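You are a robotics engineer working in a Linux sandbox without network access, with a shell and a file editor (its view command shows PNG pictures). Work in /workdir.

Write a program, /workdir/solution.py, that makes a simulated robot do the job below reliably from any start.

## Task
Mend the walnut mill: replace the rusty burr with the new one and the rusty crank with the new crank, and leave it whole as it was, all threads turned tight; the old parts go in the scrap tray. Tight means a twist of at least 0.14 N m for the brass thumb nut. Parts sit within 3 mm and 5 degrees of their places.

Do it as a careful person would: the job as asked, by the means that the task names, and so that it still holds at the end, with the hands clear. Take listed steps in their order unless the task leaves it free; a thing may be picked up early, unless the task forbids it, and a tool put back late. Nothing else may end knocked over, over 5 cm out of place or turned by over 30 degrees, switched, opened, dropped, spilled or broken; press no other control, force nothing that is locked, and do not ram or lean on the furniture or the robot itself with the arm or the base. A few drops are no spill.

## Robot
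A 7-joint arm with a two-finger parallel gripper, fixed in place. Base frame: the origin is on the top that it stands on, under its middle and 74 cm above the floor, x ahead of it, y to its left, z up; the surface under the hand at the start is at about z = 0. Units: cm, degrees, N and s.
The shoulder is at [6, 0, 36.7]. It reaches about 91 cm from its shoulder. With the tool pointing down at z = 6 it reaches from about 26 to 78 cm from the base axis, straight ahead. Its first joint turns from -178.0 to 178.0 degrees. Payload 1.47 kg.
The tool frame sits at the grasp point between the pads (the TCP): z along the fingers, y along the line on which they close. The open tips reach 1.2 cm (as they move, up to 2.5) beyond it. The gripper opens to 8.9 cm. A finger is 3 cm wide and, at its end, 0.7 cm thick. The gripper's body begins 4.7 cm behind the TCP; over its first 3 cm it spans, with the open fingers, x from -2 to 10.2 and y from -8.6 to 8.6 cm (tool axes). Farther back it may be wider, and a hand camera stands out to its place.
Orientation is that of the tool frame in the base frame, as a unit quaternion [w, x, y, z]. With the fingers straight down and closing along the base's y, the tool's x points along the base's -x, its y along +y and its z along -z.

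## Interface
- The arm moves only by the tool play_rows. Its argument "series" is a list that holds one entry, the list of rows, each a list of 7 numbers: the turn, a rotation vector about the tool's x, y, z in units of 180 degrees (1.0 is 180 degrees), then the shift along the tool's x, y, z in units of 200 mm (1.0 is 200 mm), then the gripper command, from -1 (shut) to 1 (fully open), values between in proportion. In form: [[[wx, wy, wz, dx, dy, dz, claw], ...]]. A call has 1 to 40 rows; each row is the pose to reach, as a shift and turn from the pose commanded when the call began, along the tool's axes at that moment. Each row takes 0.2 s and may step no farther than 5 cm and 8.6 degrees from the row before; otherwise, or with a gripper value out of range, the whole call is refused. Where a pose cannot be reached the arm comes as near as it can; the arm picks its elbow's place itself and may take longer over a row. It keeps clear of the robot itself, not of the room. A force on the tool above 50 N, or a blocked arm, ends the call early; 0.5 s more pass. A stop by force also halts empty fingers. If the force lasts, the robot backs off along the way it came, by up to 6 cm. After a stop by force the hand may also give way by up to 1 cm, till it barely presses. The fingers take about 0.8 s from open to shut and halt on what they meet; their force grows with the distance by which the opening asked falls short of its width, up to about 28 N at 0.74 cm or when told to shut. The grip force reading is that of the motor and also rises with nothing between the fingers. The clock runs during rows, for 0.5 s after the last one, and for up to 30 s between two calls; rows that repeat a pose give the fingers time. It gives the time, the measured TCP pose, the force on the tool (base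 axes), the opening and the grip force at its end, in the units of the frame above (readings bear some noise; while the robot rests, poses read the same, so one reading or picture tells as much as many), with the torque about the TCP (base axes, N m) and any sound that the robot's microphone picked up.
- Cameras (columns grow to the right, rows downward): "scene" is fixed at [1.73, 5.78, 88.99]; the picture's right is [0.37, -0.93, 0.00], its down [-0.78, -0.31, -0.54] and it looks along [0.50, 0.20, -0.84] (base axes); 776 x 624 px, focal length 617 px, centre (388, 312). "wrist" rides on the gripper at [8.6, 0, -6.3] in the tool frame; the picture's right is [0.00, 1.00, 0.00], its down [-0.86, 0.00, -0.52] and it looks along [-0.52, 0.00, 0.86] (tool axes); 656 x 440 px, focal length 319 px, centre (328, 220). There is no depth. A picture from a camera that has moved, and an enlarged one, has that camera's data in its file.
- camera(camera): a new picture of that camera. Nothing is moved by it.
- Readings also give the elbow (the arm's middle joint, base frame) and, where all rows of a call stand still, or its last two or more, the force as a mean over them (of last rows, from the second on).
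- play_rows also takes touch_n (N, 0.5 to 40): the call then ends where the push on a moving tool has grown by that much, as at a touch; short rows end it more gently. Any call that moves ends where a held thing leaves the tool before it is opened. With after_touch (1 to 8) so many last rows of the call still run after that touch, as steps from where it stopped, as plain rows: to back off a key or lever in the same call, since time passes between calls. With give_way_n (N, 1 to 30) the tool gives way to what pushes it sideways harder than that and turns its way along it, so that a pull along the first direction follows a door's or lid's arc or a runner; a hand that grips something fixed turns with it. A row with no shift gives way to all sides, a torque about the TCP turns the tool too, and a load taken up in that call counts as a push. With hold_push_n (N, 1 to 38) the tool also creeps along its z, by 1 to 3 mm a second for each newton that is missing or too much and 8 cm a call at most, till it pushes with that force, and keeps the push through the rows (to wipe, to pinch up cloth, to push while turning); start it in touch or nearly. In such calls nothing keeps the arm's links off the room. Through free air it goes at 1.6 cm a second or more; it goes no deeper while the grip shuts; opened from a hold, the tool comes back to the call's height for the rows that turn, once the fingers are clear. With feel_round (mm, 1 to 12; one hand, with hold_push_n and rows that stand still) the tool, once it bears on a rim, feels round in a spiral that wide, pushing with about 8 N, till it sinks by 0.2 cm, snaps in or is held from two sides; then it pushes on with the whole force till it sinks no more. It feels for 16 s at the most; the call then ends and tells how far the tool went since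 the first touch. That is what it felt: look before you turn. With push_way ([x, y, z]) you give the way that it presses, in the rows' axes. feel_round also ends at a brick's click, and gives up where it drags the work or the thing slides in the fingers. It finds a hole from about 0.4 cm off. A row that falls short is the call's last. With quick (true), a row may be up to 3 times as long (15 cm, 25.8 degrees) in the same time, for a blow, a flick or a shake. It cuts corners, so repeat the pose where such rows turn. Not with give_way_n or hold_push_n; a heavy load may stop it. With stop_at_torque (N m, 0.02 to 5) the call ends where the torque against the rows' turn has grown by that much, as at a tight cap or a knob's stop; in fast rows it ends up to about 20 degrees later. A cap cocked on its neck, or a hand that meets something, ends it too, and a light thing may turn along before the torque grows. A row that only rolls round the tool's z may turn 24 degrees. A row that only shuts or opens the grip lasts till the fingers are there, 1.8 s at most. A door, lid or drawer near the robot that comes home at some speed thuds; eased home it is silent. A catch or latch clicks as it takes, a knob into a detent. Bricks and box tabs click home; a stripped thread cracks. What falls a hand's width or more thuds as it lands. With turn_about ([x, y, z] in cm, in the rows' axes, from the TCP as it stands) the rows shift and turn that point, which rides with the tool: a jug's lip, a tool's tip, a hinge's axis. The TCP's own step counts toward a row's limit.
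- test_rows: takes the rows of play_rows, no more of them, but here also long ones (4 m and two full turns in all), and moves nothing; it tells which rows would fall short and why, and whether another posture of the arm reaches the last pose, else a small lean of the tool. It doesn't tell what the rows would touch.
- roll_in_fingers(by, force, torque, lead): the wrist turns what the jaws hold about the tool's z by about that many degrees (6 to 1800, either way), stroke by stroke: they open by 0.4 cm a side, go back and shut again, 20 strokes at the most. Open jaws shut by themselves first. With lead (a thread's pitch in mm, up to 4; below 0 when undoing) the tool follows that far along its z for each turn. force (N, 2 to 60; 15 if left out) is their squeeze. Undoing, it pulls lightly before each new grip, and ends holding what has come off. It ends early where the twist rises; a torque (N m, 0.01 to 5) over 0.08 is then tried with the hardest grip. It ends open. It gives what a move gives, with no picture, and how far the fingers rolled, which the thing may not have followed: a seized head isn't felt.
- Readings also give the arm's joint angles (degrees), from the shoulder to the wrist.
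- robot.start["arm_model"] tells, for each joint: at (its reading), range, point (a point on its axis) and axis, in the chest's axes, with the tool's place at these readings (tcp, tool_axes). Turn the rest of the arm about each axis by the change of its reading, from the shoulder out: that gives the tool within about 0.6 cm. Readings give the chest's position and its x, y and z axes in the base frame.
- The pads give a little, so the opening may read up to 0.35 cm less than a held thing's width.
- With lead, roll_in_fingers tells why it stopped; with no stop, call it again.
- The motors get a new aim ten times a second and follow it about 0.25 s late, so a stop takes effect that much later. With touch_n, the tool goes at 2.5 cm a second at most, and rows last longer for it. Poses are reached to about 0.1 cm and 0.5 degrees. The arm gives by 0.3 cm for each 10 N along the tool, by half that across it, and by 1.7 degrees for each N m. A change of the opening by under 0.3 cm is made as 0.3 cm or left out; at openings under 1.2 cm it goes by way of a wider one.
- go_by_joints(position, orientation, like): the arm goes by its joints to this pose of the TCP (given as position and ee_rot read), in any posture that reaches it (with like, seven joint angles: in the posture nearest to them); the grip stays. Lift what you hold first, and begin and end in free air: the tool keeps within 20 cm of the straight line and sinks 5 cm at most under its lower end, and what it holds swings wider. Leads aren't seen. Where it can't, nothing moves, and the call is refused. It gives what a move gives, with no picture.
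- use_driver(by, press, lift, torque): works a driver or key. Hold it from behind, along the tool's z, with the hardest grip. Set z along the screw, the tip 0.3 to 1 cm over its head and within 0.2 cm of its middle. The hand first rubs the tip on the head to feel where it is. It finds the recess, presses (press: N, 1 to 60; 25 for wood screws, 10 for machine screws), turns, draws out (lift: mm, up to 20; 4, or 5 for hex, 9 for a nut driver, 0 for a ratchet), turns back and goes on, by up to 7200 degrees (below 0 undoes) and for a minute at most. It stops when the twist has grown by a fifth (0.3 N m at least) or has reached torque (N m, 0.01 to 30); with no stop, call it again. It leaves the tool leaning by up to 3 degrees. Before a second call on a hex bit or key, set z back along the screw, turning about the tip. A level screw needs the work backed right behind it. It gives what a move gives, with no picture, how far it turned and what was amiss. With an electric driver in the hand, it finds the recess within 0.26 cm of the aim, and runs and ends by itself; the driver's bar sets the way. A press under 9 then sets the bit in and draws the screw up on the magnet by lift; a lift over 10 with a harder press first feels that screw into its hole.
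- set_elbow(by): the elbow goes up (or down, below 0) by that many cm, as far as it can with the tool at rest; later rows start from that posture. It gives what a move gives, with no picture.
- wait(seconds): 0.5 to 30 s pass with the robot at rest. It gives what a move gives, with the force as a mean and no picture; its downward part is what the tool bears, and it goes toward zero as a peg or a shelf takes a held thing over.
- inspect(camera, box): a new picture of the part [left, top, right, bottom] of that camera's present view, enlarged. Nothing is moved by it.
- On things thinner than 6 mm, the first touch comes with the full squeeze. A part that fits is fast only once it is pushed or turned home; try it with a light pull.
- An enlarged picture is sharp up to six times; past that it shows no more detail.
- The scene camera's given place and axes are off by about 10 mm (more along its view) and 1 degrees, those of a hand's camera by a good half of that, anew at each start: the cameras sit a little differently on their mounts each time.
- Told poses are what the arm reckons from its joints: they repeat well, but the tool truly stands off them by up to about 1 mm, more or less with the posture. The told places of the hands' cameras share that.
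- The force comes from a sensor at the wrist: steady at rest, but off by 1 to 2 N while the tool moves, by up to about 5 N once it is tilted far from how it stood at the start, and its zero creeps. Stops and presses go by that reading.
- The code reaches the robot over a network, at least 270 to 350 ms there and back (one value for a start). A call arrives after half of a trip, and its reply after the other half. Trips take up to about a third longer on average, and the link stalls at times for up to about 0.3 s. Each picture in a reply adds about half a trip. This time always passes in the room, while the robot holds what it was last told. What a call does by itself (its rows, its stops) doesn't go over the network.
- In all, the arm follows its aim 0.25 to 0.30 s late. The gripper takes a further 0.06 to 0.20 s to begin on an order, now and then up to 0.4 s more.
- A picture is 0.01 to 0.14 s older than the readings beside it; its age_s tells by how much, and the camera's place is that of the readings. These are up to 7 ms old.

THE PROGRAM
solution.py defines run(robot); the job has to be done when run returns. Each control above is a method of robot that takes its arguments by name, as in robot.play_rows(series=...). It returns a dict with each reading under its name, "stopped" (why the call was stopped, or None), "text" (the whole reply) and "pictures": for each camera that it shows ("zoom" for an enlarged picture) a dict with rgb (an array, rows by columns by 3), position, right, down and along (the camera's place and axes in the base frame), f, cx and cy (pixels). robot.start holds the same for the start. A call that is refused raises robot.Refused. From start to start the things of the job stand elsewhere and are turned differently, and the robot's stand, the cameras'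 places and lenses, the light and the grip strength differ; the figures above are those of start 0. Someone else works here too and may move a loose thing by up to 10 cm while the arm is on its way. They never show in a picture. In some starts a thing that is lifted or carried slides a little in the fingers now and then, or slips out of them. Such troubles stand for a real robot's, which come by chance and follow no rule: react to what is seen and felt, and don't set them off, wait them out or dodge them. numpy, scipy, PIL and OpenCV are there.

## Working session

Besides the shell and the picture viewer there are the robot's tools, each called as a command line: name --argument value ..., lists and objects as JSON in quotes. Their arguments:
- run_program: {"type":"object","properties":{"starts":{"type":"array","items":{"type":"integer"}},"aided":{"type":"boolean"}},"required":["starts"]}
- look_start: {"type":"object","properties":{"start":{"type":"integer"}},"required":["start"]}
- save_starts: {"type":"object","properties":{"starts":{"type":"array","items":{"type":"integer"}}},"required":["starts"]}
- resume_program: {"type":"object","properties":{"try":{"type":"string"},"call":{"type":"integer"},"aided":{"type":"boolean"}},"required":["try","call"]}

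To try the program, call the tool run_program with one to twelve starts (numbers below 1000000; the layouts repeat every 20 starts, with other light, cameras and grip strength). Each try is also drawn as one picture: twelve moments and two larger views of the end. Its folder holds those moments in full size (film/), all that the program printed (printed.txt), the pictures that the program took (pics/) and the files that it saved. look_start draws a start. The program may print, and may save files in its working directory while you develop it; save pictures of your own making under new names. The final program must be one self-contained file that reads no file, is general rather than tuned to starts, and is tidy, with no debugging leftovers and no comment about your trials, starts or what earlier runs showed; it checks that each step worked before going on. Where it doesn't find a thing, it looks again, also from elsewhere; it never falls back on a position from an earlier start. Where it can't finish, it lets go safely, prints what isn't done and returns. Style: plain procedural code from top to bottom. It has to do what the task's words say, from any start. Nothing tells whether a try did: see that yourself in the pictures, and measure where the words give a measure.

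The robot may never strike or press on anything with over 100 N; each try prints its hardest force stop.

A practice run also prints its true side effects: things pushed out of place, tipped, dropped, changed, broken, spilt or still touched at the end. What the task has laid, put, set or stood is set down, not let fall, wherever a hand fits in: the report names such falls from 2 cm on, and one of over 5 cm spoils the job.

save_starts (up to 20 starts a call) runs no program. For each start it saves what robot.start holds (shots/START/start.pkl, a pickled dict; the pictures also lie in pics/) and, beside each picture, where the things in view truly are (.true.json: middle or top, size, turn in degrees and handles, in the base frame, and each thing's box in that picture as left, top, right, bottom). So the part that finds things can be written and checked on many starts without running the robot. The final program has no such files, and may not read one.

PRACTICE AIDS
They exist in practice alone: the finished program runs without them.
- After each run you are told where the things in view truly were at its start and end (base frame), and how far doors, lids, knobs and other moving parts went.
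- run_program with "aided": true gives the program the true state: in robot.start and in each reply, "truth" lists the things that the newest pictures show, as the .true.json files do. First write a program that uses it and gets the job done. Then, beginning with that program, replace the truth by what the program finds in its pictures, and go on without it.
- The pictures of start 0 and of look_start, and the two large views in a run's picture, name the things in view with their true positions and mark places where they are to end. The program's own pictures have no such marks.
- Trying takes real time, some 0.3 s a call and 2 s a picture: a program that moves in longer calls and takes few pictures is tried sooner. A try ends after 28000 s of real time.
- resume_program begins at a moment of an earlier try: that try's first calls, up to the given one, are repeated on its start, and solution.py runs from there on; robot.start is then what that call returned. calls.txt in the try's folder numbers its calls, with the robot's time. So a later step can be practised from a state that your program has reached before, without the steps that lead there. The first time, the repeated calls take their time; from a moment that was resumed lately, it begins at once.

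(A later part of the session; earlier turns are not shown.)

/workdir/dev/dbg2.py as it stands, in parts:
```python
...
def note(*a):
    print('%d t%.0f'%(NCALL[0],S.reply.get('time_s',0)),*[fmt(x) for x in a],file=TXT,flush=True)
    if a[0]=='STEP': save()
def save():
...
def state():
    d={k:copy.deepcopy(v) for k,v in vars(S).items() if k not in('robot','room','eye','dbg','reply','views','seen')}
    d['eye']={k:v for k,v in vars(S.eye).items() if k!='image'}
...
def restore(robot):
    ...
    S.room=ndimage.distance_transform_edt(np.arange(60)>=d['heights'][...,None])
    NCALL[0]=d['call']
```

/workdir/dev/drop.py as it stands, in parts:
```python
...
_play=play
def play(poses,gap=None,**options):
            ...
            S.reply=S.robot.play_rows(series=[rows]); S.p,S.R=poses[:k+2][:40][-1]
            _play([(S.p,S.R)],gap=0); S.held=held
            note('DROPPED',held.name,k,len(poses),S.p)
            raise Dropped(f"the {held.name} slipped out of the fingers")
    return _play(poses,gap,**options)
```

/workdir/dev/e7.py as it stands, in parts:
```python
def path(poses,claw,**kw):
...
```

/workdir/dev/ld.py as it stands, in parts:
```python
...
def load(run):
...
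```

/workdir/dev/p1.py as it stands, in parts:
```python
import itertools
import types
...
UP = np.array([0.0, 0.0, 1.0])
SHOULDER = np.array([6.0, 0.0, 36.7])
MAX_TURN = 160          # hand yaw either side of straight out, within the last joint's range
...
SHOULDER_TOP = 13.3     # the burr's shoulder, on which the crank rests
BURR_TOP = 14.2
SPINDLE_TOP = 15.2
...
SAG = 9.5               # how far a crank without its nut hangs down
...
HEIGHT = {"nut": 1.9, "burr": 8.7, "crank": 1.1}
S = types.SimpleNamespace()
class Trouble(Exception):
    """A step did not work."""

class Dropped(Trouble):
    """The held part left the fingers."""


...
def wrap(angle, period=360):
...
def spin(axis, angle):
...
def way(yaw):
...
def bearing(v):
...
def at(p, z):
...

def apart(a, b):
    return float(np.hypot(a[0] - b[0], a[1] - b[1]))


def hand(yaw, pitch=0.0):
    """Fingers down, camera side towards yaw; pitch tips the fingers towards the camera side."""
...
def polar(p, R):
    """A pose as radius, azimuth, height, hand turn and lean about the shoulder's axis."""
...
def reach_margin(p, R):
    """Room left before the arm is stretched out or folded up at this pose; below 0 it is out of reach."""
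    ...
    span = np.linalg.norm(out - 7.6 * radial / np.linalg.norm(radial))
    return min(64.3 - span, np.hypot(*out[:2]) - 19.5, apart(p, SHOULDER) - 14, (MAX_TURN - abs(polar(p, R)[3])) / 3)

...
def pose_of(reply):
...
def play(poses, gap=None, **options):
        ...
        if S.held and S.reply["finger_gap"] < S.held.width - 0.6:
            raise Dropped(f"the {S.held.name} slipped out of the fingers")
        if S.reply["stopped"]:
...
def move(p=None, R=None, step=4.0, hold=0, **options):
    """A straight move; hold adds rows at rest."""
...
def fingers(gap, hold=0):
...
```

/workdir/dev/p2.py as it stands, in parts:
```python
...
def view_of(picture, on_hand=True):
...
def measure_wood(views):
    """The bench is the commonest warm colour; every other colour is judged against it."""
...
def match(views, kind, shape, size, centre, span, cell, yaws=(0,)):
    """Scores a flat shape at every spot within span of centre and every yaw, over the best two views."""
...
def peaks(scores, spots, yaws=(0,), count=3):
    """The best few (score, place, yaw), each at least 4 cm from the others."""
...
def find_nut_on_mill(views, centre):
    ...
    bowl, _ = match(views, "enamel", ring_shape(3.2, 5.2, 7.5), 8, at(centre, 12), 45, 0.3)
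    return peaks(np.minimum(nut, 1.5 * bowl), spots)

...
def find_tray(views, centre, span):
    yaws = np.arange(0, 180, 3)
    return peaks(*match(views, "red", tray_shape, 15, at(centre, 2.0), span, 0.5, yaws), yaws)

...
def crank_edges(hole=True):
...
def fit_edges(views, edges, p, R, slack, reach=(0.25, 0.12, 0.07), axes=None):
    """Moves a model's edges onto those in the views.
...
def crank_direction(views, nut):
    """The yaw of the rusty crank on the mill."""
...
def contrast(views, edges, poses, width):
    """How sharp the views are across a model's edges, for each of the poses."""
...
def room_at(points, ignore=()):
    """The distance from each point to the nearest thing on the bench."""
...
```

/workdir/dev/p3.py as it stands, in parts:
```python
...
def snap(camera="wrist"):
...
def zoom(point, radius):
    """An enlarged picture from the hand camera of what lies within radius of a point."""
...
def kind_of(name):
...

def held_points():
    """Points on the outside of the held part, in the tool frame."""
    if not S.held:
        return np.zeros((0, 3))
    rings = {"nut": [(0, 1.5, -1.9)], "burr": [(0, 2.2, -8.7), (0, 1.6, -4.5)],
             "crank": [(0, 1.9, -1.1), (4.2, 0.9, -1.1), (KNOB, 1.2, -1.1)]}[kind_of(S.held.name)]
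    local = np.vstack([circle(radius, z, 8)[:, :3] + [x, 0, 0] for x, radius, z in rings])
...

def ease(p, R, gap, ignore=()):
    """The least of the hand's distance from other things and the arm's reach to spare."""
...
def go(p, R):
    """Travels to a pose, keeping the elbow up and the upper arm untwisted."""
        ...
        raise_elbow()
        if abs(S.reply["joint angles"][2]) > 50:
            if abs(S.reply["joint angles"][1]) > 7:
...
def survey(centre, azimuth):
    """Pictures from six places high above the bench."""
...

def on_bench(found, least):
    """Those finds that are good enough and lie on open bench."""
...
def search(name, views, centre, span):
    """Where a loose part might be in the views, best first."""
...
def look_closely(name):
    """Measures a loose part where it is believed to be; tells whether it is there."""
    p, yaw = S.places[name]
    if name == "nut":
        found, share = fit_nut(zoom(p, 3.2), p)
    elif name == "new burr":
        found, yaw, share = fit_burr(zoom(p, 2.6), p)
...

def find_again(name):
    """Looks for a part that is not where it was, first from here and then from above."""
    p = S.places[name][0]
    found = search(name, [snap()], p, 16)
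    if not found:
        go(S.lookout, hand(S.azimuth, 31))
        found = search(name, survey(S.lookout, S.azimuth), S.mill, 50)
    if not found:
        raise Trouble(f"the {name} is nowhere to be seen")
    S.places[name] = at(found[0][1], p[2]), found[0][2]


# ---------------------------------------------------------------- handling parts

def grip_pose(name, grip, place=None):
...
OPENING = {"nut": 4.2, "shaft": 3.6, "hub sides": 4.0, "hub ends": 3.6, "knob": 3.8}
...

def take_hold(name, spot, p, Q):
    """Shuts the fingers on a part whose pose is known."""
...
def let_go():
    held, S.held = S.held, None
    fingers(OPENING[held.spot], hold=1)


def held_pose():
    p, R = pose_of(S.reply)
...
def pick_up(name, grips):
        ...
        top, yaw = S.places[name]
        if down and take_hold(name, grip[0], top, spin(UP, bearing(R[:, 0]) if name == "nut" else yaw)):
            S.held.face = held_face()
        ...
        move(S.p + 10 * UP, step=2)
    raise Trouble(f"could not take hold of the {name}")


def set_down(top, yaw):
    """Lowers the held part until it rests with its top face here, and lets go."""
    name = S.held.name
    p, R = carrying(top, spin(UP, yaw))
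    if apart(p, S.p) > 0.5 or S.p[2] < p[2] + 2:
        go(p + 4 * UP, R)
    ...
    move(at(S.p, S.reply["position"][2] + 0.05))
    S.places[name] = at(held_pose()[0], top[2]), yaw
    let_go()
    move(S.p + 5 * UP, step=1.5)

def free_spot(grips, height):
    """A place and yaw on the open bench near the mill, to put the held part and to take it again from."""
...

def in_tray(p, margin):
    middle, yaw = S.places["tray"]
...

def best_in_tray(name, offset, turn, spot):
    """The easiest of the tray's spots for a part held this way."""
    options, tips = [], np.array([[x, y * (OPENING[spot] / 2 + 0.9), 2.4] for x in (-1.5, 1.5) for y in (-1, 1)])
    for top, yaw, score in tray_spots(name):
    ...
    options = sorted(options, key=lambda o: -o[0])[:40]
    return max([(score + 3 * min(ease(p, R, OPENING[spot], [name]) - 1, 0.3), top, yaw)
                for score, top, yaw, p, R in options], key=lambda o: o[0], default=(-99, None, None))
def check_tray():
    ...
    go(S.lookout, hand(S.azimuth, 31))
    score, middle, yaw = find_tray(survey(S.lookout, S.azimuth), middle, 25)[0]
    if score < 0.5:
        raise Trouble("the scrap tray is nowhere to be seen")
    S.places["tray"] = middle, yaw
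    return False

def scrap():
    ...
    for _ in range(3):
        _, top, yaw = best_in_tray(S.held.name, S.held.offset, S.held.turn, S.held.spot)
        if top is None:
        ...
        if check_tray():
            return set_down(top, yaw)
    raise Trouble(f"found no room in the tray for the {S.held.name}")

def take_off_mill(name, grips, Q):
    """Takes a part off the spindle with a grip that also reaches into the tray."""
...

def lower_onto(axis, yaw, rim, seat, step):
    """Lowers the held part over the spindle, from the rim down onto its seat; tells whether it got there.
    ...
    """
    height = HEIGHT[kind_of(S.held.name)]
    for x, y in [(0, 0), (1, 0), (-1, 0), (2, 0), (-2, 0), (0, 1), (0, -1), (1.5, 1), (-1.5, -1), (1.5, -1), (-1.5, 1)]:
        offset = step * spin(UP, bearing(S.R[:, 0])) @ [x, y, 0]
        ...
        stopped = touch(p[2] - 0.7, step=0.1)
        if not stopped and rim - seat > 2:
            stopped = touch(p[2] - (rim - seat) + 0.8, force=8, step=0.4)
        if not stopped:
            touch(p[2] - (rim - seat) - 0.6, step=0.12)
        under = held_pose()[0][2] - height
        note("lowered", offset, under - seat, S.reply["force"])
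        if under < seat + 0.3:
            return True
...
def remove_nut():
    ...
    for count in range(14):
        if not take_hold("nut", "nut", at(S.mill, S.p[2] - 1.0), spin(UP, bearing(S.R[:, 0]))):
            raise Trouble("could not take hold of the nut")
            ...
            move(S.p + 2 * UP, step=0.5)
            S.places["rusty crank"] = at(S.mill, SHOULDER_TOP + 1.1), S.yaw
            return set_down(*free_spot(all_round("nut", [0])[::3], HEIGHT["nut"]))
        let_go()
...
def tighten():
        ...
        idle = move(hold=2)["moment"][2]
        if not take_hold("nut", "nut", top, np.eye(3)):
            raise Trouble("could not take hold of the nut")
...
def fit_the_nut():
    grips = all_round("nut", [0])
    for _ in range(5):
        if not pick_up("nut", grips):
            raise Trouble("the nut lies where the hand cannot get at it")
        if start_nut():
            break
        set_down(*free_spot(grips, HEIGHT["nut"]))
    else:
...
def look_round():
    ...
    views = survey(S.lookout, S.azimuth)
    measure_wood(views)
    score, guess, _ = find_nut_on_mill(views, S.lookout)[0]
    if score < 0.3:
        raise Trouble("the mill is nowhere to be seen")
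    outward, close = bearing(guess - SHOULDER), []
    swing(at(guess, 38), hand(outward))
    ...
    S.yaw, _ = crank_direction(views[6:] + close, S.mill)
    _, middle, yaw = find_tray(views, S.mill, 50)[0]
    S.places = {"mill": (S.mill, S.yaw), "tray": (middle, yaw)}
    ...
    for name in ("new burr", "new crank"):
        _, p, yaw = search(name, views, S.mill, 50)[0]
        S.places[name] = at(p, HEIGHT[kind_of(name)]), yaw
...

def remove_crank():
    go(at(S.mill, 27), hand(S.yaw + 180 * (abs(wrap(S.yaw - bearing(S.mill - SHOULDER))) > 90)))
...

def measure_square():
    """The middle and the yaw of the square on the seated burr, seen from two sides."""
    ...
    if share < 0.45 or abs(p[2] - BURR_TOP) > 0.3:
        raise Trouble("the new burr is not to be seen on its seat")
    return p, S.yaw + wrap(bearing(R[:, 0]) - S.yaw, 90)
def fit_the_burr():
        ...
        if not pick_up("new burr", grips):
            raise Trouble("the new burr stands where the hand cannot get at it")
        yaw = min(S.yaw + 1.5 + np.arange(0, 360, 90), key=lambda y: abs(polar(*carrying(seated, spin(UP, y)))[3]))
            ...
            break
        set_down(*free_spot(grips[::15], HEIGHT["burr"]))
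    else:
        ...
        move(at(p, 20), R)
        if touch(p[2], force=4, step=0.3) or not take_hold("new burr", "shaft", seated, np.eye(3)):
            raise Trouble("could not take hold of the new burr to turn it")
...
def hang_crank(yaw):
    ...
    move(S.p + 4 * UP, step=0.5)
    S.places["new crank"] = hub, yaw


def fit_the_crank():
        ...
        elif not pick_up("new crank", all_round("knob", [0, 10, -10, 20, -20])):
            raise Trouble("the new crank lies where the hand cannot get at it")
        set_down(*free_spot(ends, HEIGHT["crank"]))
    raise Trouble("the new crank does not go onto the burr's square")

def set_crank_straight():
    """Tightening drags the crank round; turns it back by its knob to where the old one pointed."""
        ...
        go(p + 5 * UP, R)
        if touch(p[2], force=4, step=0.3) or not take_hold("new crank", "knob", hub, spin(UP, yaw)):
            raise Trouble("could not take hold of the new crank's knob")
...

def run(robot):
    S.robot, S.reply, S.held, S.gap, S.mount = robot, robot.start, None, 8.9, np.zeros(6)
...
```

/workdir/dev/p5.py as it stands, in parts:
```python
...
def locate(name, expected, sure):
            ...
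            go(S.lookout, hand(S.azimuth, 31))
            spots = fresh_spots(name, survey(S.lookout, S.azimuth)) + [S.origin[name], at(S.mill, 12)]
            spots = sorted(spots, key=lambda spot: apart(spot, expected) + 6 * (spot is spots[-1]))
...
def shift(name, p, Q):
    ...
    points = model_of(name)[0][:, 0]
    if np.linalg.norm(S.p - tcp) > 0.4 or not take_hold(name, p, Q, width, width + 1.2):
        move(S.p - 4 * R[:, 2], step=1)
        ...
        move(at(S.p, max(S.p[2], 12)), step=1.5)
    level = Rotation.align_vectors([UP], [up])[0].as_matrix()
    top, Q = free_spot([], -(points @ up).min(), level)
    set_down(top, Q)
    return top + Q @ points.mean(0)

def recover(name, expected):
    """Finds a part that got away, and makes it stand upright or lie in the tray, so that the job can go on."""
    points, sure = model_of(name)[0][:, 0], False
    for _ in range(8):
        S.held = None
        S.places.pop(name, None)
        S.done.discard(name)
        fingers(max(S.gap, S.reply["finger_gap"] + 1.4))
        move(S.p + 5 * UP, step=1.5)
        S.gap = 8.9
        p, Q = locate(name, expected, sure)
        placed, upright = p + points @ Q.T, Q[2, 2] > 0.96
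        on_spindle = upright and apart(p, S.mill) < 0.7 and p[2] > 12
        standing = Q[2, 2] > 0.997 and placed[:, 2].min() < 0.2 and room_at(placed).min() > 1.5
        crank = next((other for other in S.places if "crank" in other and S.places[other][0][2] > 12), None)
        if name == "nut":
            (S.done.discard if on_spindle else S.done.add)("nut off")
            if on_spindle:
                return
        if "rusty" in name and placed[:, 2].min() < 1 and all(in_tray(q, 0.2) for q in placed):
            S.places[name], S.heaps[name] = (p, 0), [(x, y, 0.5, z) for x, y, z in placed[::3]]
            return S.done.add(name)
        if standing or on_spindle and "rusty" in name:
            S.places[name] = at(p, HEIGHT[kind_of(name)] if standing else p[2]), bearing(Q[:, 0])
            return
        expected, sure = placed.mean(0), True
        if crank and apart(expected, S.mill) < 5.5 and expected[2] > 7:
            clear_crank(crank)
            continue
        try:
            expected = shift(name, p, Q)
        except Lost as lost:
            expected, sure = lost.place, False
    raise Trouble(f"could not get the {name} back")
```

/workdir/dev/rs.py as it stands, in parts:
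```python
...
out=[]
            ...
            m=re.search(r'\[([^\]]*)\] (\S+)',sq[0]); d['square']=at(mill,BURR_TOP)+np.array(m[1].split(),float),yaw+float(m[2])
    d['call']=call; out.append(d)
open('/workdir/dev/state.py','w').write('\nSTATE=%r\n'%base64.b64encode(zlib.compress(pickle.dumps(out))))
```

```bash
cd /workdir/dev; python3 - <<'EOF'
def rep(s,a,b,n=1):
    assert s.count(a)>=1,a
    assert n==0 or s.count(a)==n,(a,s.count(a))
    return s.replace(a,b)
s=open('p1.py').read()
s=rep(s,"import itertools","import functools\nimport itertools")
s=rep(s,'''class Dropped(Trouble):
    """The held part left the fingers."""
''','''class Lost(Trouble):
    """A part is not where it should be; place is where it was last known."""

    def __init__(self, name, place, what):
        super().__init__(f"the {name} {what}")
        self.name, self.place = name, place
''')
s=rep(s,'''raise Dropped(f"the {S.held.name} slipped out of the fingers")''','''held, S.held = S.held, None
            raise Lost(held.name, p, "slipped out of the fingers")''')
s=rep(s,'''def apart(a, b):''','''def unit(v):
    return v / np.maximum(np.linalg.norm(v, axis=-1, keepdims=True), 1e-9)


def apart(a, b):''')
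s=rep(s,'''    return min(64.3 - span, np.hypot(*out[:2]) - 19.5, apart(p, SHOULDER) - 14, (MAX_TURN - abs(polar(p, R)[3])) / 3)''',
'''    radius, _, _, turn, *lean = polar(p, R)
    turn_left = MAX_TURN - abs(turn) - max(np.hypot(*lean) - 25, 0)
    return min(64.3 - span, np.hypot(*out[:2]) - 19.5, radius - 14, turn_left / 3)''')
open('p1.py','w').write(s)

s=open('p2.py').read()
s=rep(s,'''    p, yaw = S.places[name]
    if name == "mill":''','''    p, yaw = S.places[name]
    if name in S.tumbled:
        local = [(x, y, 0.5, p[2] + z) for x, y, z in S.tumbled[name]]
    elif name == "mill":''')
open('p2.py','w').write(s)

s=open('p3.py').read()
a=s.index("def held_points"); b=s.index("def ease")
s=s[:a]+'''def held_points():
    """Points on the outside of the held part, in the tool frame."""
    return S.held.offset + model_of(S.held.name)[0][::4, 0] @ S.held.turn.T if S.held else np.zeros((0, 3))


'''+s[b:]
s=rep(s,'''        if abs(S.reply["joint angles"][2]) > 50:''','''        if abs(S.reply["joint angles"][2]) > 50 or abs(S.reply["joint angles"][4]) > 130:''')
a=s.index("def find_again"); b=s.index("# ---------------------------------------------------------------- handling parts")
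s=s[:a]+'''def find_again(name):
    """Looks round from here for a part that is not where it was."""
    p = S.places[name][0]
    found = search(name, [snap()], p, 16)
    if not found:
        raise Lost(name, p, "is not where it was")
    S.places[name] = at(found[0][1], p[2]), found[0][2]


'''+s[b:]
a=s.index("def take_hold"); b=s.index("def held_pose")
s=s[:a]+'''def take_hold(name, p, Q, width):
    """Shuts the fingers on a part whose pose and width are known; tells whether they have it."""
    opening, aimed = S.gap, S.R.T @ (p - S.p)
    gap = fingers(0, hold=2)
    if abs(gap - width) > 0.3:
        fingers(opening)
        return False
    q, R = pose_of(S.reply)
    offset = R.T @ (p - q)
    offset[1] = aimed[1]
    S.held = types.SimpleNamespace(name=name, width=gap, opening=opening, offset=offset, turn=R.T @ Q)
    S.places.pop(name, None)
    S.origin[name] = p
    return True


def let_go():
    held, S.held = S.held, None
    fingers(held.opening, hold=1)


'''+s[b:]
s=rep(s,'''take_hold(name, grip[0], top, spin(UP, bearing(R[:, 0]) if name == "nut" else yaw))''','''take_hold(name, top, spin(UP, bearing(R[:, 0]) if name == "nut" else yaw), WIDTH[grip[0]])''')
s=rep(s,'''    raise Trouble(f"could not take hold of the {name}")


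def set_down(top, yaw):
    """Lowers the held part until it rests with its top face here, and lets go."""
    name = S.held.name
    p, R = carrying(top, spin(UP, yaw))
''','''    raise Lost(name, S.places[name][0], "could not be picked up")


def set_down(top, Q):
    """Lowers the held part until it rests in this pose, and lets go."""
    name = S.held.name
    p, R = carrying(top, Q)
''')
s=rep(s,"top[2]), yaw\n    let_go()","top[2]), bearing(Q[:, 0])\n    let_go()")
a=s.index("def free_spot"); b=s.index("def in_tray")
s=s[:a]+'''def free_spot(grips=(), up=UP):
    """A pose on open bench near the mill for the held part, with up on top, where one of the grips can take it again."""
    name, level, options = S.held.name, Rotation.align_vectors([UP], [up])[0].as_matrix(), []
    height = -(np.vstack(solids_of(name)) @ up).min()
    for radius, angle, yaw in itertools.product((14, 18, 23), range(0, 360, 20), range(0, 360, 30)):
        top, Q = at(S.mill + radius * way(angle), height), spin(UP, yaw) @ level
        p, R = carrying(top, Q)
        if reach_margin(p, R) > 1.5 and 24 < apart(top, SHOULDER) < 62 and not in_tray(top, -3):
            room = room_at(p + held_points() @ R.T).min()
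            awkward = 0.002 * abs(polar(p, R)[3]) + 0.1 * abs(apart(top, SHOULDER) - 45) * (up[2] < 0.9)
            options.append((min(room, 7) / 2 - 0.03 * apart(p, S.p) - awkward, top, yaw, Q))
    best = None
    for score, top, yaw, Q in sorted(options, key=lambda o: -o[0])[:80]:
        again = max([ease(*grip_pose(name, g, (top, yaw)), OPENING[g[0]]) for g in grips], default=3)
        room = min(ease(*carrying(top, Q), S.held.opening), again, 3)
        if room > 1 and (best is None or score + room > best[0]):
            best = score + room, top, Q
    if best is None:
        raise Trouble(f"no free spot for the {name}")
    return best[1:]


'''+s[b:]
s=rep(s,"def best_in_tray(name, offset, turn, spot):","def best_in_tray(name, offset, turn, opening):")
s=rep(s,"y * (OPENING[spot] / 2 + 0.9)","y * (opening / 2 + 0.9)")
s=rep(s,"ease(p, R, OPENING[spot], [name])","ease(p, R, opening, [name])")
s=rep(s,"S.held.turn, S.held.spot)","S.held.turn, S.held.opening)")
s=rep(s,"return set_down(top, yaw)","return set_down(top, spin(UP, yaw))")
s=rep(s,'''    score, middle, yaw = find_tray(survey(S.lookout, S.azimuth), middle, 25)[0]
    if score < 0.5:
        raise Trouble("the scrap tray is nowhere to be seen")
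    S.places["tray"] = middle, yaw
    return False''','''    _, found, new_yaw = look_until("scrap tray", lambda views: find_tray(views, middle, 25), survey(S.lookout, S.azimuth))
    turn = wrap(new_yaw - yaw, 180)
    for name, (p, own_yaw) in [place for place in S.places.items() if in_tray(place[1][0], 0)]:
        S.places[name] = found + spin(UP, turn) @ (p - middle), own_yaw + turn
    return False''')
a=s.index("def take_off_mill"); b=s.index("def lower_onto")
s=s[:a]+'''def take_for_scrap(name, grips, sag=0):
    """Takes an old part off the spindle or the bench with a grip that also reaches into the tray."""
    top, yaw = S.places[name]
    on_mill = top[2] > 12

    def frame(grip):
        return spin(UP, yaw if "crank" in name else grip[1]) @ spin([0, 1, 0], sag)

    def worth(grip):
        p, R = grip_pose(name, grip)
        here = grip_worth(name, grip, ["mill"] * int(on_mill))
        return -99 if here < 0.3 else here + best_in_tray(name, R.T @ (top - p), R.T @ frame(grip), OPENING[grip[0]])[0]

    grip = max(grips, key=worth)
    note("grip", name, grip, worth(grip))
    if worth(grip) < -90:
        raise Trouble(f"no grip takes the {name} to the tray")
    p, R = grip_pose(name, grip)
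    S.gap = OPENING[grip[0]]
    go(p + 6 * UP, R)
    move(p + 2.5 * UP, step=2)
    if touch(p[2], force=4, step=0.3) or not take_hold(name, top, frame(grip), WIDTH[grip[0]]):
        raise Lost(name, top, "could not be gripped")
    move(at(S.p, p[2] + 1.5), step=0.3)
    if on_mill:
        move(at(S.p, p[2] + SPINDLE_TOP + 1.5 - (top[2] - HEIGHT[kind_of(name)])), step=1.0)


'''+s[b:]
s=rep(s,'''        if not stopped and rim - seat > 2:
            stopped = touch(p[2] - (rim - seat) + 0.8, force=8, step=0.4)
        if not stopped:
            touch(p[2] - (rim - seat) - 0.6, step=0.12)''','''        if not stopped and deep:
            stopped = touch(p[2] - (rim - seat) + 0.8, force=8, step=0.4)
        if not stopped:
            touch(p[2] - (rim - seat) - 0.6, force=6 if deep else 3, step=0.12)''')
s=rep(s,"    height = HEIGHT[kind_of(S.held.name)]\n    for x, y in","    height, deep = HEIGHT[kind_of(S.held.name)], rim - seat > 2\n    for x, y in")
s=rep(s,"if under < seat + 0.3:","if under < seat + (1.2 if deep else 0.3):")
s=rep(s,'''take_hold("nut", "nut", at(S.mill, S.p[2] - 1.0), spin(UP, bearing(S.R[:, 0])))''','''take_hold("nut", at(S.mill, S.p[2] - 1.0), spin(UP, bearing(S.R[:, 0])), WIDTH["nut"])''')
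s=rep(s,'''            S.places["rusty crank"] = at(S.mill, SHOULDER_TOP + 1.1), S.yaw
            return set_down(*free_spot(all_round("nut", [0])[::3], HEIGHT["nut"]))''','''            return set_down(*free_spot(all_round("nut", [0])[::3]))''')
s=rep(s,'''take_hold("nut", "nut", top, np.eye(3))''','''take_hold("nut", top, np.eye(3), WIDTH["nut"])''')
s=rep(s,'''    grips = all_round("nut", [0])
    for _ in range(5):
        if not pick_up("nut", grips):
            raise Trouble("the nut lies where the hand cannot get at it")''','''    grips = all_round("nut", [0])
    if S.setbacks:
        crank_yaw(SAG)
    for _ in range(5):
        if not pick_up("nut", grips):
            raise Lost("nut", S.places["nut"][0], "lies where the hand cannot get at it")''')
s=rep(s,'''free_spot(grips, HEIGHT["nut"])''',"free_spot(grips)")
s=rep(s,'''free_spot(grips[::15], HEIGHT["burr"])''',"free_spot(grips[::15])")
s=rep(s,'''free_spot(ends, HEIGHT["crank"])''',"free_spot(ends)")
s=rep(s,'''raise Trouble("the new burr stands where the hand cannot get at it")''','''raise Lost("new burr", S.places["new burr"][0], "stands where the hand cannot get at it")''')
s=rep(s,'''raise Trouble("the new crank lies where the hand cannot get at it")''','''raise Lost("new crank", S.places["new crank"][0], "lies where the hand cannot get at it")''')
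s=rep(s,'''raise Trouble("the new burr is not to be seen on its seat")''','''raise Lost("new burr", seated, "is not to be seen on its seat")''')
s=rep(s,'''take_hold("new burr", "shaft", seated, np.eye(3))''','''take_hold("new burr", seated, np.eye(3), WIDTH["shaft"])''')
s=rep(s,'''take_hold("new crank", "knob", hub, spin(UP, yaw))''','''take_hold("new crank", hub, spin(UP, yaw), WIDTH["knob"])''')
# looking
s=rep(s,'''def on_bench(found, least):''','''def look_until(what, find, views):
    """The best that a finder finds in the views; while it finds nothing, surveys from other places are added."""
    for aside in (25, -25):
        if not find(views):
            move(at(S.p, S.lookout[2]))
            views += survey(SHOULDER + spin(UP, aside) @ (S.lookout - SHOULDER), S.azimuth + aside)
    for best in find(views):
        return best
    raise Trouble(f"the {what} is nowhere to be seen")


def on_bench(found, least):''')
s=rep(s,'''    measure_wood(views)
    score, guess, _ = find_nut_on_mill(views, S.lookout)[0]
    if score < 0.3:
        raise Trouble("the mill is nowhere to be seen")
''','''    S.first_survey = list(views)
    measure_wood(views)
    _, guess, _ = look_until("mill", lambda views: find_nut_on_mill(views, S.lookout), views)
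''')
s=rep(s,'''    _, middle, yaw = find_tray(views, S.mill, 50)[0]''','''    _, middle, yaw = look_until("scrap tray", lambda views: find_tray(views, S.mill, 50), views)''')
s=rep(s,'''search(name, views, S.mill, 50)[0]''','''look_until(name, lambda views: search(name, views, S.mill, 50), views)''')
s=rep(s,'''    S.places["rusty crank"] = at(S.mill, SHOULDER_TOP + 1.1), S.yaw
    note("survey"''','''    S.places["rusty crank"] = at(S.mill, SHOULDER_TOP + 1.25), S.yaw
    note("survey"''')
a=s.index("def remove_crank"); b=s.index("def measure_square")
s=s[:a]+'''def look_at_crank(height):
    """An enlarged picture of the crank on the mill, from above."""
    go(at(S.mill, height), hand(S.yaw + 180 * (abs(wrap(S.yaw - bearing(S.mill - SHOULDER))) > 90)))
    return zoom(at(S.mill + 3 * way(S.yaw), SHOULDER_TOP + 1), 6)


def remove_crank():
    top, _ = S.places["rusty crank"]
    if top[2] > 12:
        yaw, share = crank_direction([look_at_crank(27)], S.mill - 0.5 * UP)
        note("old crank", yaw, share)
        if share < 0.4:
            raise Lost("rusty crank", top, "is not to be seen on the mill")
        S.places["rusty crank"] = top + 0.1 * way(yaw), yaw
        take_for_scrap("rusty crank", [("hub sides", turn, pitch) for turn in (0, 180) for pitch in (0, 10, -10, 20, -20, 30)], SAG)
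    else:
        take_for_scrap("rusty crank", [("knob", turn, pitch) for turn in range(0, 360, 45) for pitch in (0, 15, 30)])
    scrap()


def remove_burr():
    top, _ = S.places.setdefault("rusty burr", (at(S.mill, BURR_TOP), 0))
    turns = bearing(top - SHOULDER) + np.array([0] if top[2] > 12 else [0, 70, -70, 140, -140])
    take_for_scrap("rusty burr", [("shaft", turn, pitch) for turn in turns for pitch in (0, 12, -12, 24, -20)])
    scrap()


'''+s[b:]
a=s.index("def set_crank_straight"); b=s.index('        S.places["new crank"] = hub, yaw\n        grip = max')
s=s[:a]+'''def crank_yaw(sag):
    """The yaw of the new crank on the mill, where it hangs down by sag."""
    view, hub = look_at_crank(25), at(S.mill, SHOULDER_TOP + 1.1 + 0.02 * sag)
    poses = [(hub, spin(UP, yaw) @ spin([0, 1, 0], sag)) for yaw in S.yaw + np.arange(-30, 30.1, 1)]
    best = poses[contrast([view], crank_edges(hole=False), poses, 0.08).argmax()]
    _, R, share = fit_edges([view], crank_edges(hole=False), *best, [0, 0.05, 0, 0, 0, 3], (0.12, 0.07))
    note("crank yaw", wrap(bearing(R[:, 0]) - S.yaw), share)
    if share < 0.4:
        raise Lost("new crank", hub, "is not to be seen on the mill")
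    return S.yaw + wrap(bearing(R[:, 0]) - S.yaw)


def set_crank_straight():
    """Tightening drags the crank round; turns it back by its knob to where the old one pointed."""
    hub = at(S.mill, SHOULDER_TOP + 1.1)
    for _ in range(4):
        yaw = crank_yaw(0)
        if abs(yaw - S.yaw) < 1.8:
            return
'''+s[b:]
s=s[:s.index("def run(robot)")].rstrip()+"\n"
open('p3.py','w').write(s)

s=open('p2.py').read()
s=rep(s,"    return peaks(np.minimum(nut, 1.5 * bowl), spots)","    return [f for f in peaks(np.minimum(nut, 1.5 * bowl), spots) if f[0] > 0.3]")
s=rep(s,'''    return peaks(*match(views, "red", tray_shape, 15, at(centre, 2.0), span, 0.5, yaws), yaws)''','''    return [f for f in peaks(*match(views, "red", tray_shape, 15, at(centre, 2.0), span, 0.5, yaws), yaws) if f[0] > 0.4]''')
open('p2.py','w').write(s)

s=open('p5.py').read()
s=rep(s,"not take_hold(name, p, Q, width, width + 1.2)","not take_hold(name, p, Q, width)")
s=rep(s,'''    level = Rotation.align_vectors([UP], [up])[0].as_matrix()
    top, Q = free_spot([], -(points @ up).min(), level)
''','''    top, Q = free_spot(up=up)
''')
s=rep(s,"[S.origin[name], at(S.mill, 12)]","[S.origin.get(name, expected), at(S.mill, 12)]")
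a=s.index("def recover")
s=s[:a]+'''def recover(name, expected):
    """Finds a part that got away and has it stand on open bench, or lie in the tray if it is scrap."""
    points, sure = model_of(name)[0][:, 0], False
    S.done.discard(name)
    for _ in range(8):
        S.places.pop(name, None)
        fingers(max(S.gap, S.reply["finger_gap"] + 1.4))
        move(S.p + 4 * UP, step=1.5)
        S.gap = 8.9
        p, Q = locate(name, expected, sure)
        placed = p + points @ Q.T
        expected, sure = placed.mean(0), True
        if name == "nut":
            S.done.add("nut off")
            if Q[2, 2] > 0.96 and apart(p, S.mill) < 0.5 and p[2] > SPINDLE_TOP:
                return S.done.discard("nut off")
        if "rusty" in name and placed[:, 2].min() < 1 and all(in_tray(q, 0.2) for q in placed):
            S.places[name], S.tumbled[name] = (p, 0), placed[::4] - p
            return S.done.add(name)
        if Q[2, 2] > 0.997 and placed[:, 2].min() < 0.2 and room_at(placed).min() > 1.5 and 24 < apart(p, SHOULDER) < 66:
            S.places[name] = at(p, HEIGHT[kind_of(name)]), bearing(Q[:, 0])
            return
        over_it = [other for other, (q, _) in S.places.items() if "crank" in other and q[2] > 12]
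        if over_it and apart(expected, S.mill) < 5.5 and expected[2] > 7:
            recover(over_it[0], S.places[over_it[0]][0])
            continue
        try:
            expected = shift(name, p, Q)
        except Lost as lost:
            expected, sure = lost.place, False
    raise Trouble(f"could not get the {name} back")


# ---------------------------------------------------------------- the job

STEPS = {"nut off": remove_nut, "rusty crank": remove_crank, "rusty burr": remove_burr, "new burr": fit_the_burr,
         "new crank": fit_the_crank, "nut": fit_the_nut, "crank straight": set_crank_straight}


def begin(robot):
    S.robot, S.reply, S.held, S.gap, S.mount = robot, robot.start, None, 8.9, np.zeros(6)
    S.places, S.origin, S.tumbled, S.done, S.setbacks = {}, {}, {}, set(), 0
    S.p, S.R = pose_of(robot.start)
    S.eye = view_of(robot.start["pictures"]["wrist"])
    S.eye.origin, S.eye.axes = S.R.T @ (S.eye.origin - S.p), S.R.T @ S.eye.axes


def mend():
    """Takes the first open step until none is left, getting back any part that is lost on the way."""
    while len(S.done) < len(STEPS):
        step = next(step for step in STEPS if step not in S.done)
        note("STEP", step)
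        try:
            STEPS[step]()
            S.done.add(step)
        except Lost as lost:
            S.setbacks += 1
            note("LOST", lost)
            if S.setbacks > 6:
                raise
            recover(lost.name, lost.place)


def run(robot):
    begin(robot)
    try:
        look_round()
        mend()
        move(S.p + 8 * UP)
        note("DONE")
    except (Trouble, robot.Refused) as trouble:
        print("Not done:", trouble)
        snap()
        snap("scene")
'''
open('p5.py','w').write(s)

s=open('dbg2.py').read()
s=rep(s,"'views','seen')","'views','seen','first_survey')")
s=rep(s,"if a[0]=='STEP': save()","if a[0] in('STEP','LOST'): save()")
s=rep(s,"    NCALL[0]=d['call']","""    NCALL[0]=d['call']
    for k,v in dict(origin={},tumbled={},done=set(),setbacks=0).items(): vars(S).setdefault(k,v)
    if 'first' in d: S.first_survey=[view_of(dict(pic,rgb=cv2.imdecode(jpg,1))) for pic,jpg in d['first']]""")
open('dbg2.py','w').write(s)
s=open('rs.py').read()
s=rep(s,"    d['call']=call;","""    if os.environ.get('FIRST'): d['first']=[({k:(v.tolist() if hasattr(v,'tolist') else v) for k,v in e['pic'].items() if k!='rgb'},cv2.imencode('.jpg',e['pic']['rgb'],[1,92,cv2.IMWRITE_JPEG_SAMPLING_FACTOR,cv2.IMWRITE_JPEG_SAMPLING_FACTOR_444])[1]) for e in load(run) if e['name']=='survey'][:6]
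    d['call']=call;""")
open('rs.py','w').write(s)
s=open('drop.py').read()
s=rep(s,'''_play([(S.p,S.R)],gap=0); S.held=held''','''_play([(S.p,S.R)],gap=0)''')
s=rep(s,'''raise Dropped(f"the {held.name} slipped out of the fingers")''','''raise Lost(held.name,S.p,"slipped out of the fingers")''')
open('drop.py','w').write(s)
open('mk.sh','w').write('''cd /workdir && cat dev/p1.py dev/p2.py dev/p4.py dev/p3.py dev/p5.py dev/dbg2.py $1 > solution.py && python3 -c "import ast;ast.parse(open('solution.py').read())"\n''')
EOF
grep -h "old crank" ../runs/057*/log.txt ../runs/058*/log.txt | awk '{printf "%s ", $NF}'; echo; python3 -c "import pyflakes" ; cat > t9.py <<'EOF'
from t4 import *
def note(*a): print('   ',*a)
for f in ('p3','p5'): exec(open(f'/workdir/dev/{f}.py').read())
for i,f in enumerate(cases()):
    if not f['close'] or not any(a in f['part'] or a==str(i) for a in sys.argv[1:]): continue
    D=pickle.load(open(f"/workdir/runs/{f['run']}/states.pkl",'rb')); d=D[f['call']]; vars(S).update(d); S.tumbled={}
    S.room=ndimage.distance_transform_edt(np.arange(60)>=D['heights'][...,None]); name=f['part']; t=f['truth']; c=np.array(t['centre'])
    S.places.pop(name,None)
    if name=='nut' and c[2]>5: S.places.pop('rusty crank',None)
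    fn=f'/tmp/pose{i}.pkl'
    if not os.path.exists(fn): pickle.dump(fit_fallen([vw(e) for e in f['close']],name,c),open(fn,'wb'))
    p,Q,sh=pickle.load(open(fn,'rb')); free(f); t0=time.time()
    note=lambda *a:None
    try:
        tcp,R,w,up=best_grip_on(name,p,Q)
        S.held=types.SimpleNamespace(name=name,width=w,opening=w+1.2,offset=R.T@(p-tcp),turn=R.T@Q); S.p=tcp
        t1=time.time(); top,Q2=free_spot(up=up); p2,R2=carrying(top,Q2)
        print(i,f['run'][-3:],name,'t%d'%t['tilt'],'sh %.2f w'%sh,w,'to %.0f'%np.degrees(np.arccos(up[2])),'pick',polar(tcp,R).round(0),'put',polar(p2,R2).round(0),'%.0f+%.0fs'%(t1-t0,time.time()-t1),flush=True)
    except Trouble as e: print(i,f['run'][-3:],name,'t%d'%t['tilt'],e,'%.0fs'%(time.time()-t0),flush=True)
EOF
sed -i 's/^PAR=.*//' p4.py; python3 t9.py nut 'new burr' > /tmp/a.txt & python3 t9.py crank 'rusty burr' > /tmp/b.txt; wait; cat /tmp/a.txt /tmp/b.txt
```

```text
0.75 0.75 0.79 0.75 0.79 0.75 0.79 0.64 0.75 0.89 0.75 0.79 0.89 0.64 0.75 0.43 0.68 0.43 0.75 0.54 
0 120 nut t180 sh 0.65 w 2.9 to 90 pick [ 59.  42.   3. -23. -24. -55.] put [46. 44.  3. 11. -5. 29.] 1+1s
2 120 new burr t0 sh 0.43 w 2.15 to 0 pick [ 42.  15.   8. -44.   1.   1.] put [ 37.  18.   8. -47.  -1.  -0.] 1+1s
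3 120 new burr t0 sh 0.44 w 2.15 to 0 pick [  41.   16.    6. -137.    0.   -1.] put [ 37.  19.   6. -46.  -0.  -0.] 1+1s
5 123 nut t0 sh 0.58 w 2.9 to 0 pick [ 47.  76.  18. -29.   0.   1.] put [34. 95.  3. -7. -0. -1.] 1+1s
7 123 new burr t98 sh 0.47 w 2.15 to 98 pick [ 43.  43.   3. -37. -17. -50.] put [ 41. 100.   3. -12. -10. -50.] 12+1s
9 127 nut t0 sh 0.60 w 2.9 to 0 pick [ 58.  36.   3.  54. -26.  17.] put [ 56.  45.   3.  32. -17.  27.] 2+1s
12 127 new burr t98 sh 0.54 w 2.15 to 98 pick [  37.   58.    3. -125.    0.    1.] put [47. 42.  3. 58.  0. -0.] 1+1s
15 128 nut t90 the nut lies where the hand cannot get at it 8s
17 128 new burr t0 sh 0.46 w 2.15 to 0 pick [ 17. -10.   7.  10.  -3.  17.] put [ 37. -31.   7.  14.  -4.  16.] 3+2s
18 128 new burr t21 sh 0.25 w 2.15 to 0 pick [ 37.  -9.   9.  -3.  -9. -27.] put [ 34.  13.   8.   8.   4. -29.] 4+2s
21 131 nut t180 sh 0.68 w 2.9 to 90 pick [ 45.  53.   3. 111.  57.  21.] put [48. 51.  3. -1.  0. 28.] 1+1s
24 131 new burr t98 sh 0.49 w 2.15 to 98 pick [ 39.  -2.   4.  43. -31. -13.] put [48. 48.  4. 26. -6. 12.] 2+1s
27 134 nut t138 the nut lies where the hand cannot get at it 6s
29 134 new burr t98 sh 0.45 w 2.15 to 0 pick [  39.    7.    4. -132.   24.  -14.] put [ 28.  49.   6.  48.  52. -46.] 0+1s
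32 136 nut t0 sh 0.60 w 2.9 to 0 pick [  50.   21.    3. -100.   33.   -6.] put [48. 11.  3.  5. -3. 31.] 3+1s
35 136 new burr t98 sh 0.49 w 2.15 to 98 pick [ 79.  11.   4. 118. -14. -26.] put [52. 12.  4. 12. -6. 26.] 1+1s
38 137 nut t138 the nut lies where the hand cannot get at it 5s
40 137 new burr t0 sh 0.44 w 2.15 to 0 pick [ 63. -14.   8.  13.  -1.   0.] put [53.  6.  8.  0.  0. -1.] 1+1s
41 137 new burr t98 sh 0.44 w 2.15 to 98 pick [ 71. -16.   4. 158.  -4. -12.] put [ 49.   6.   4. -12.   2.  11.] 4+1s
1 120 rusty crank t90 sh 0.57 w 1.1 to 90 pick [33. 30.  3. 28.  1.  0.] put [43. 44.  3. 16.  1. -2.] 6+1s
4 120 new crank t90 sh 0.61 w 2.35 to 0 pick [23. 29.  3. 22. -9. 24.] put [ 26.  42.   3.  79.  64. -12.] 2+1s
6 123 rusty crank t10 sh 0.40 w 2.35 to 0 pick [  39.   73.   16. -145.    1.   -4.] put [ 31.  72.   3. -58.  -4.  -2.] 3+1s
8 123 new crank t90 sh 0.54 w 1.1 to 90 pick [54. 92.  3. 39.  0. -0.] put [ 45. 100.   3. -10.   0.   1.] 2+1s
10 127 rusty crank t90 sh 0.53 w 2.35 to 0 pick [ 30.  20.   3. -44.  19.  20.] put [  33.   18.    4. -111.  -60.   22.] 1+1s
11 127 rusty burr t98 sh 0.46 w 2.15 to 98 pick [ 67.  28.   4. -33.  15.   3.] put [43.  5.  4. 33. -6. 10.] 1+1s
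13 127 new crank t0 sh 0.50 w 2.35 to 0 pick [60. 11.  4. 24. -0. -1.] put [42. 10.  4.  5. -0.  0.] 2+1s
14 127 new crank t0 sh 0.45 w 2.35 to 0 pick [ 60.  20.   4. -47.  21.  19.] put [ 40.  10.   4. -84.  30.   3.] 7+1s
16 128 rusty burr t7 sh 0.49 w 2.15 to 0 pick [42. -8. 17. -9. -6.  8.] put [35. 14.  8.  1. -0.  1.] 2+1s
19 128 new crank t0 sh 0.56 w 2.35 to 0 pick [ 30. -22.   4.  28.   0.   1.] put [ 27. -16.   4. -38.  -0.  -0.] 2+1s
20 128 new crank t90 sh 0.57 w 2.35 to 0 pick [ 29. -31.   3. -21.  10.  26.] put [ 27. -27.   3.  60.  53. -31.] 2+2s
22 131 rusty crank t90 sh 0.50 w 2.35 to 90 pick [15. 32.  3. 94. 26. 12.] put [ 34.  49.   4. -52. -17. -24.] 5+1s
23 131 rusty burr t0 sh 0.52 w 2.15 to 0 pick [46. 46.  7. 79.  0. -0.] put [45. 51.  7. 11. -0.  0.] 1+1s
25 131 new crank t0 sh 0.54 w 2.35 to 0 pick [22. 44.  4. 16. -0.  5.] put [21. 39.  4. 64. -5.  3.] 3+1s
26 131 new crank t159 sh 0.44 w 1.6 to 130 pick [26. 36.  4. 63. 10.  4.] put [ 43.  53.   4.  97. -12.  -1.] 3+1s
28 134 rusty burr t2 sh 0.47 w 2.15 to 0 pick [ 48.  29.  18. 143.   0.   0.] put [56. 47.  7. -6.  0.  1.] 1+1s
30 134 new crank t0 sh 0.55 w 2.35 to 0 pick [28. 15.  4. -6.  1. -1.] put [28. 23.  4. 18. -0.  1.] 2+1s
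31 134 new crank t78 sh 0.58 w 2.35 to 0 pick [ 38.  26.   4.  67.  -7. -34.] put [ 31.  24.   5. -55. -61. -43.] 30+1s
33 136 rusty crank t78 sh 0.53 w 2.35 to 0 pick [ 72.  30.   3. 105. -20.  -7.] put [ 56.   7.   3. -15. -14. -54.] 1+1s
34 136 rusty burr t98 the rusty burr lies where the hand cannot get at it 2s
36 136 new crank t0 sh 0.52 w 2.35 to 0 pick [37. 23.  5. 94. -1. -0.] put [ 35.  23.   4. -27.  -1.  -1.] 1+1s
37 136 new crank t78 sh 0.60 w 2.35 to 12 pick [ 42.  20.   3. -13.   5.   5.] put [ 42.   9.   4. -40. -40. -47.] 1+1s
39 137 rusty burr t98 sh 0.46 w 2.15 to 0 pick [ 65.   1.   3.  75. -25.   3.] put [ 59.   7.   7.   8.  10. -72.] 0+1s
42 137 new crank t90 sh 0.59 w 2.35 to 90 pick [  39.  -13.    3. -150.    8.  -14.] put [ 38.  11.   3. -71.  16.   8.] 20+1sTraceback (most recent call last):
  File "<string>", line 1, in <module>
    import pyflakes
ModuleNotFoundError: No module named 'pyflakes'
```

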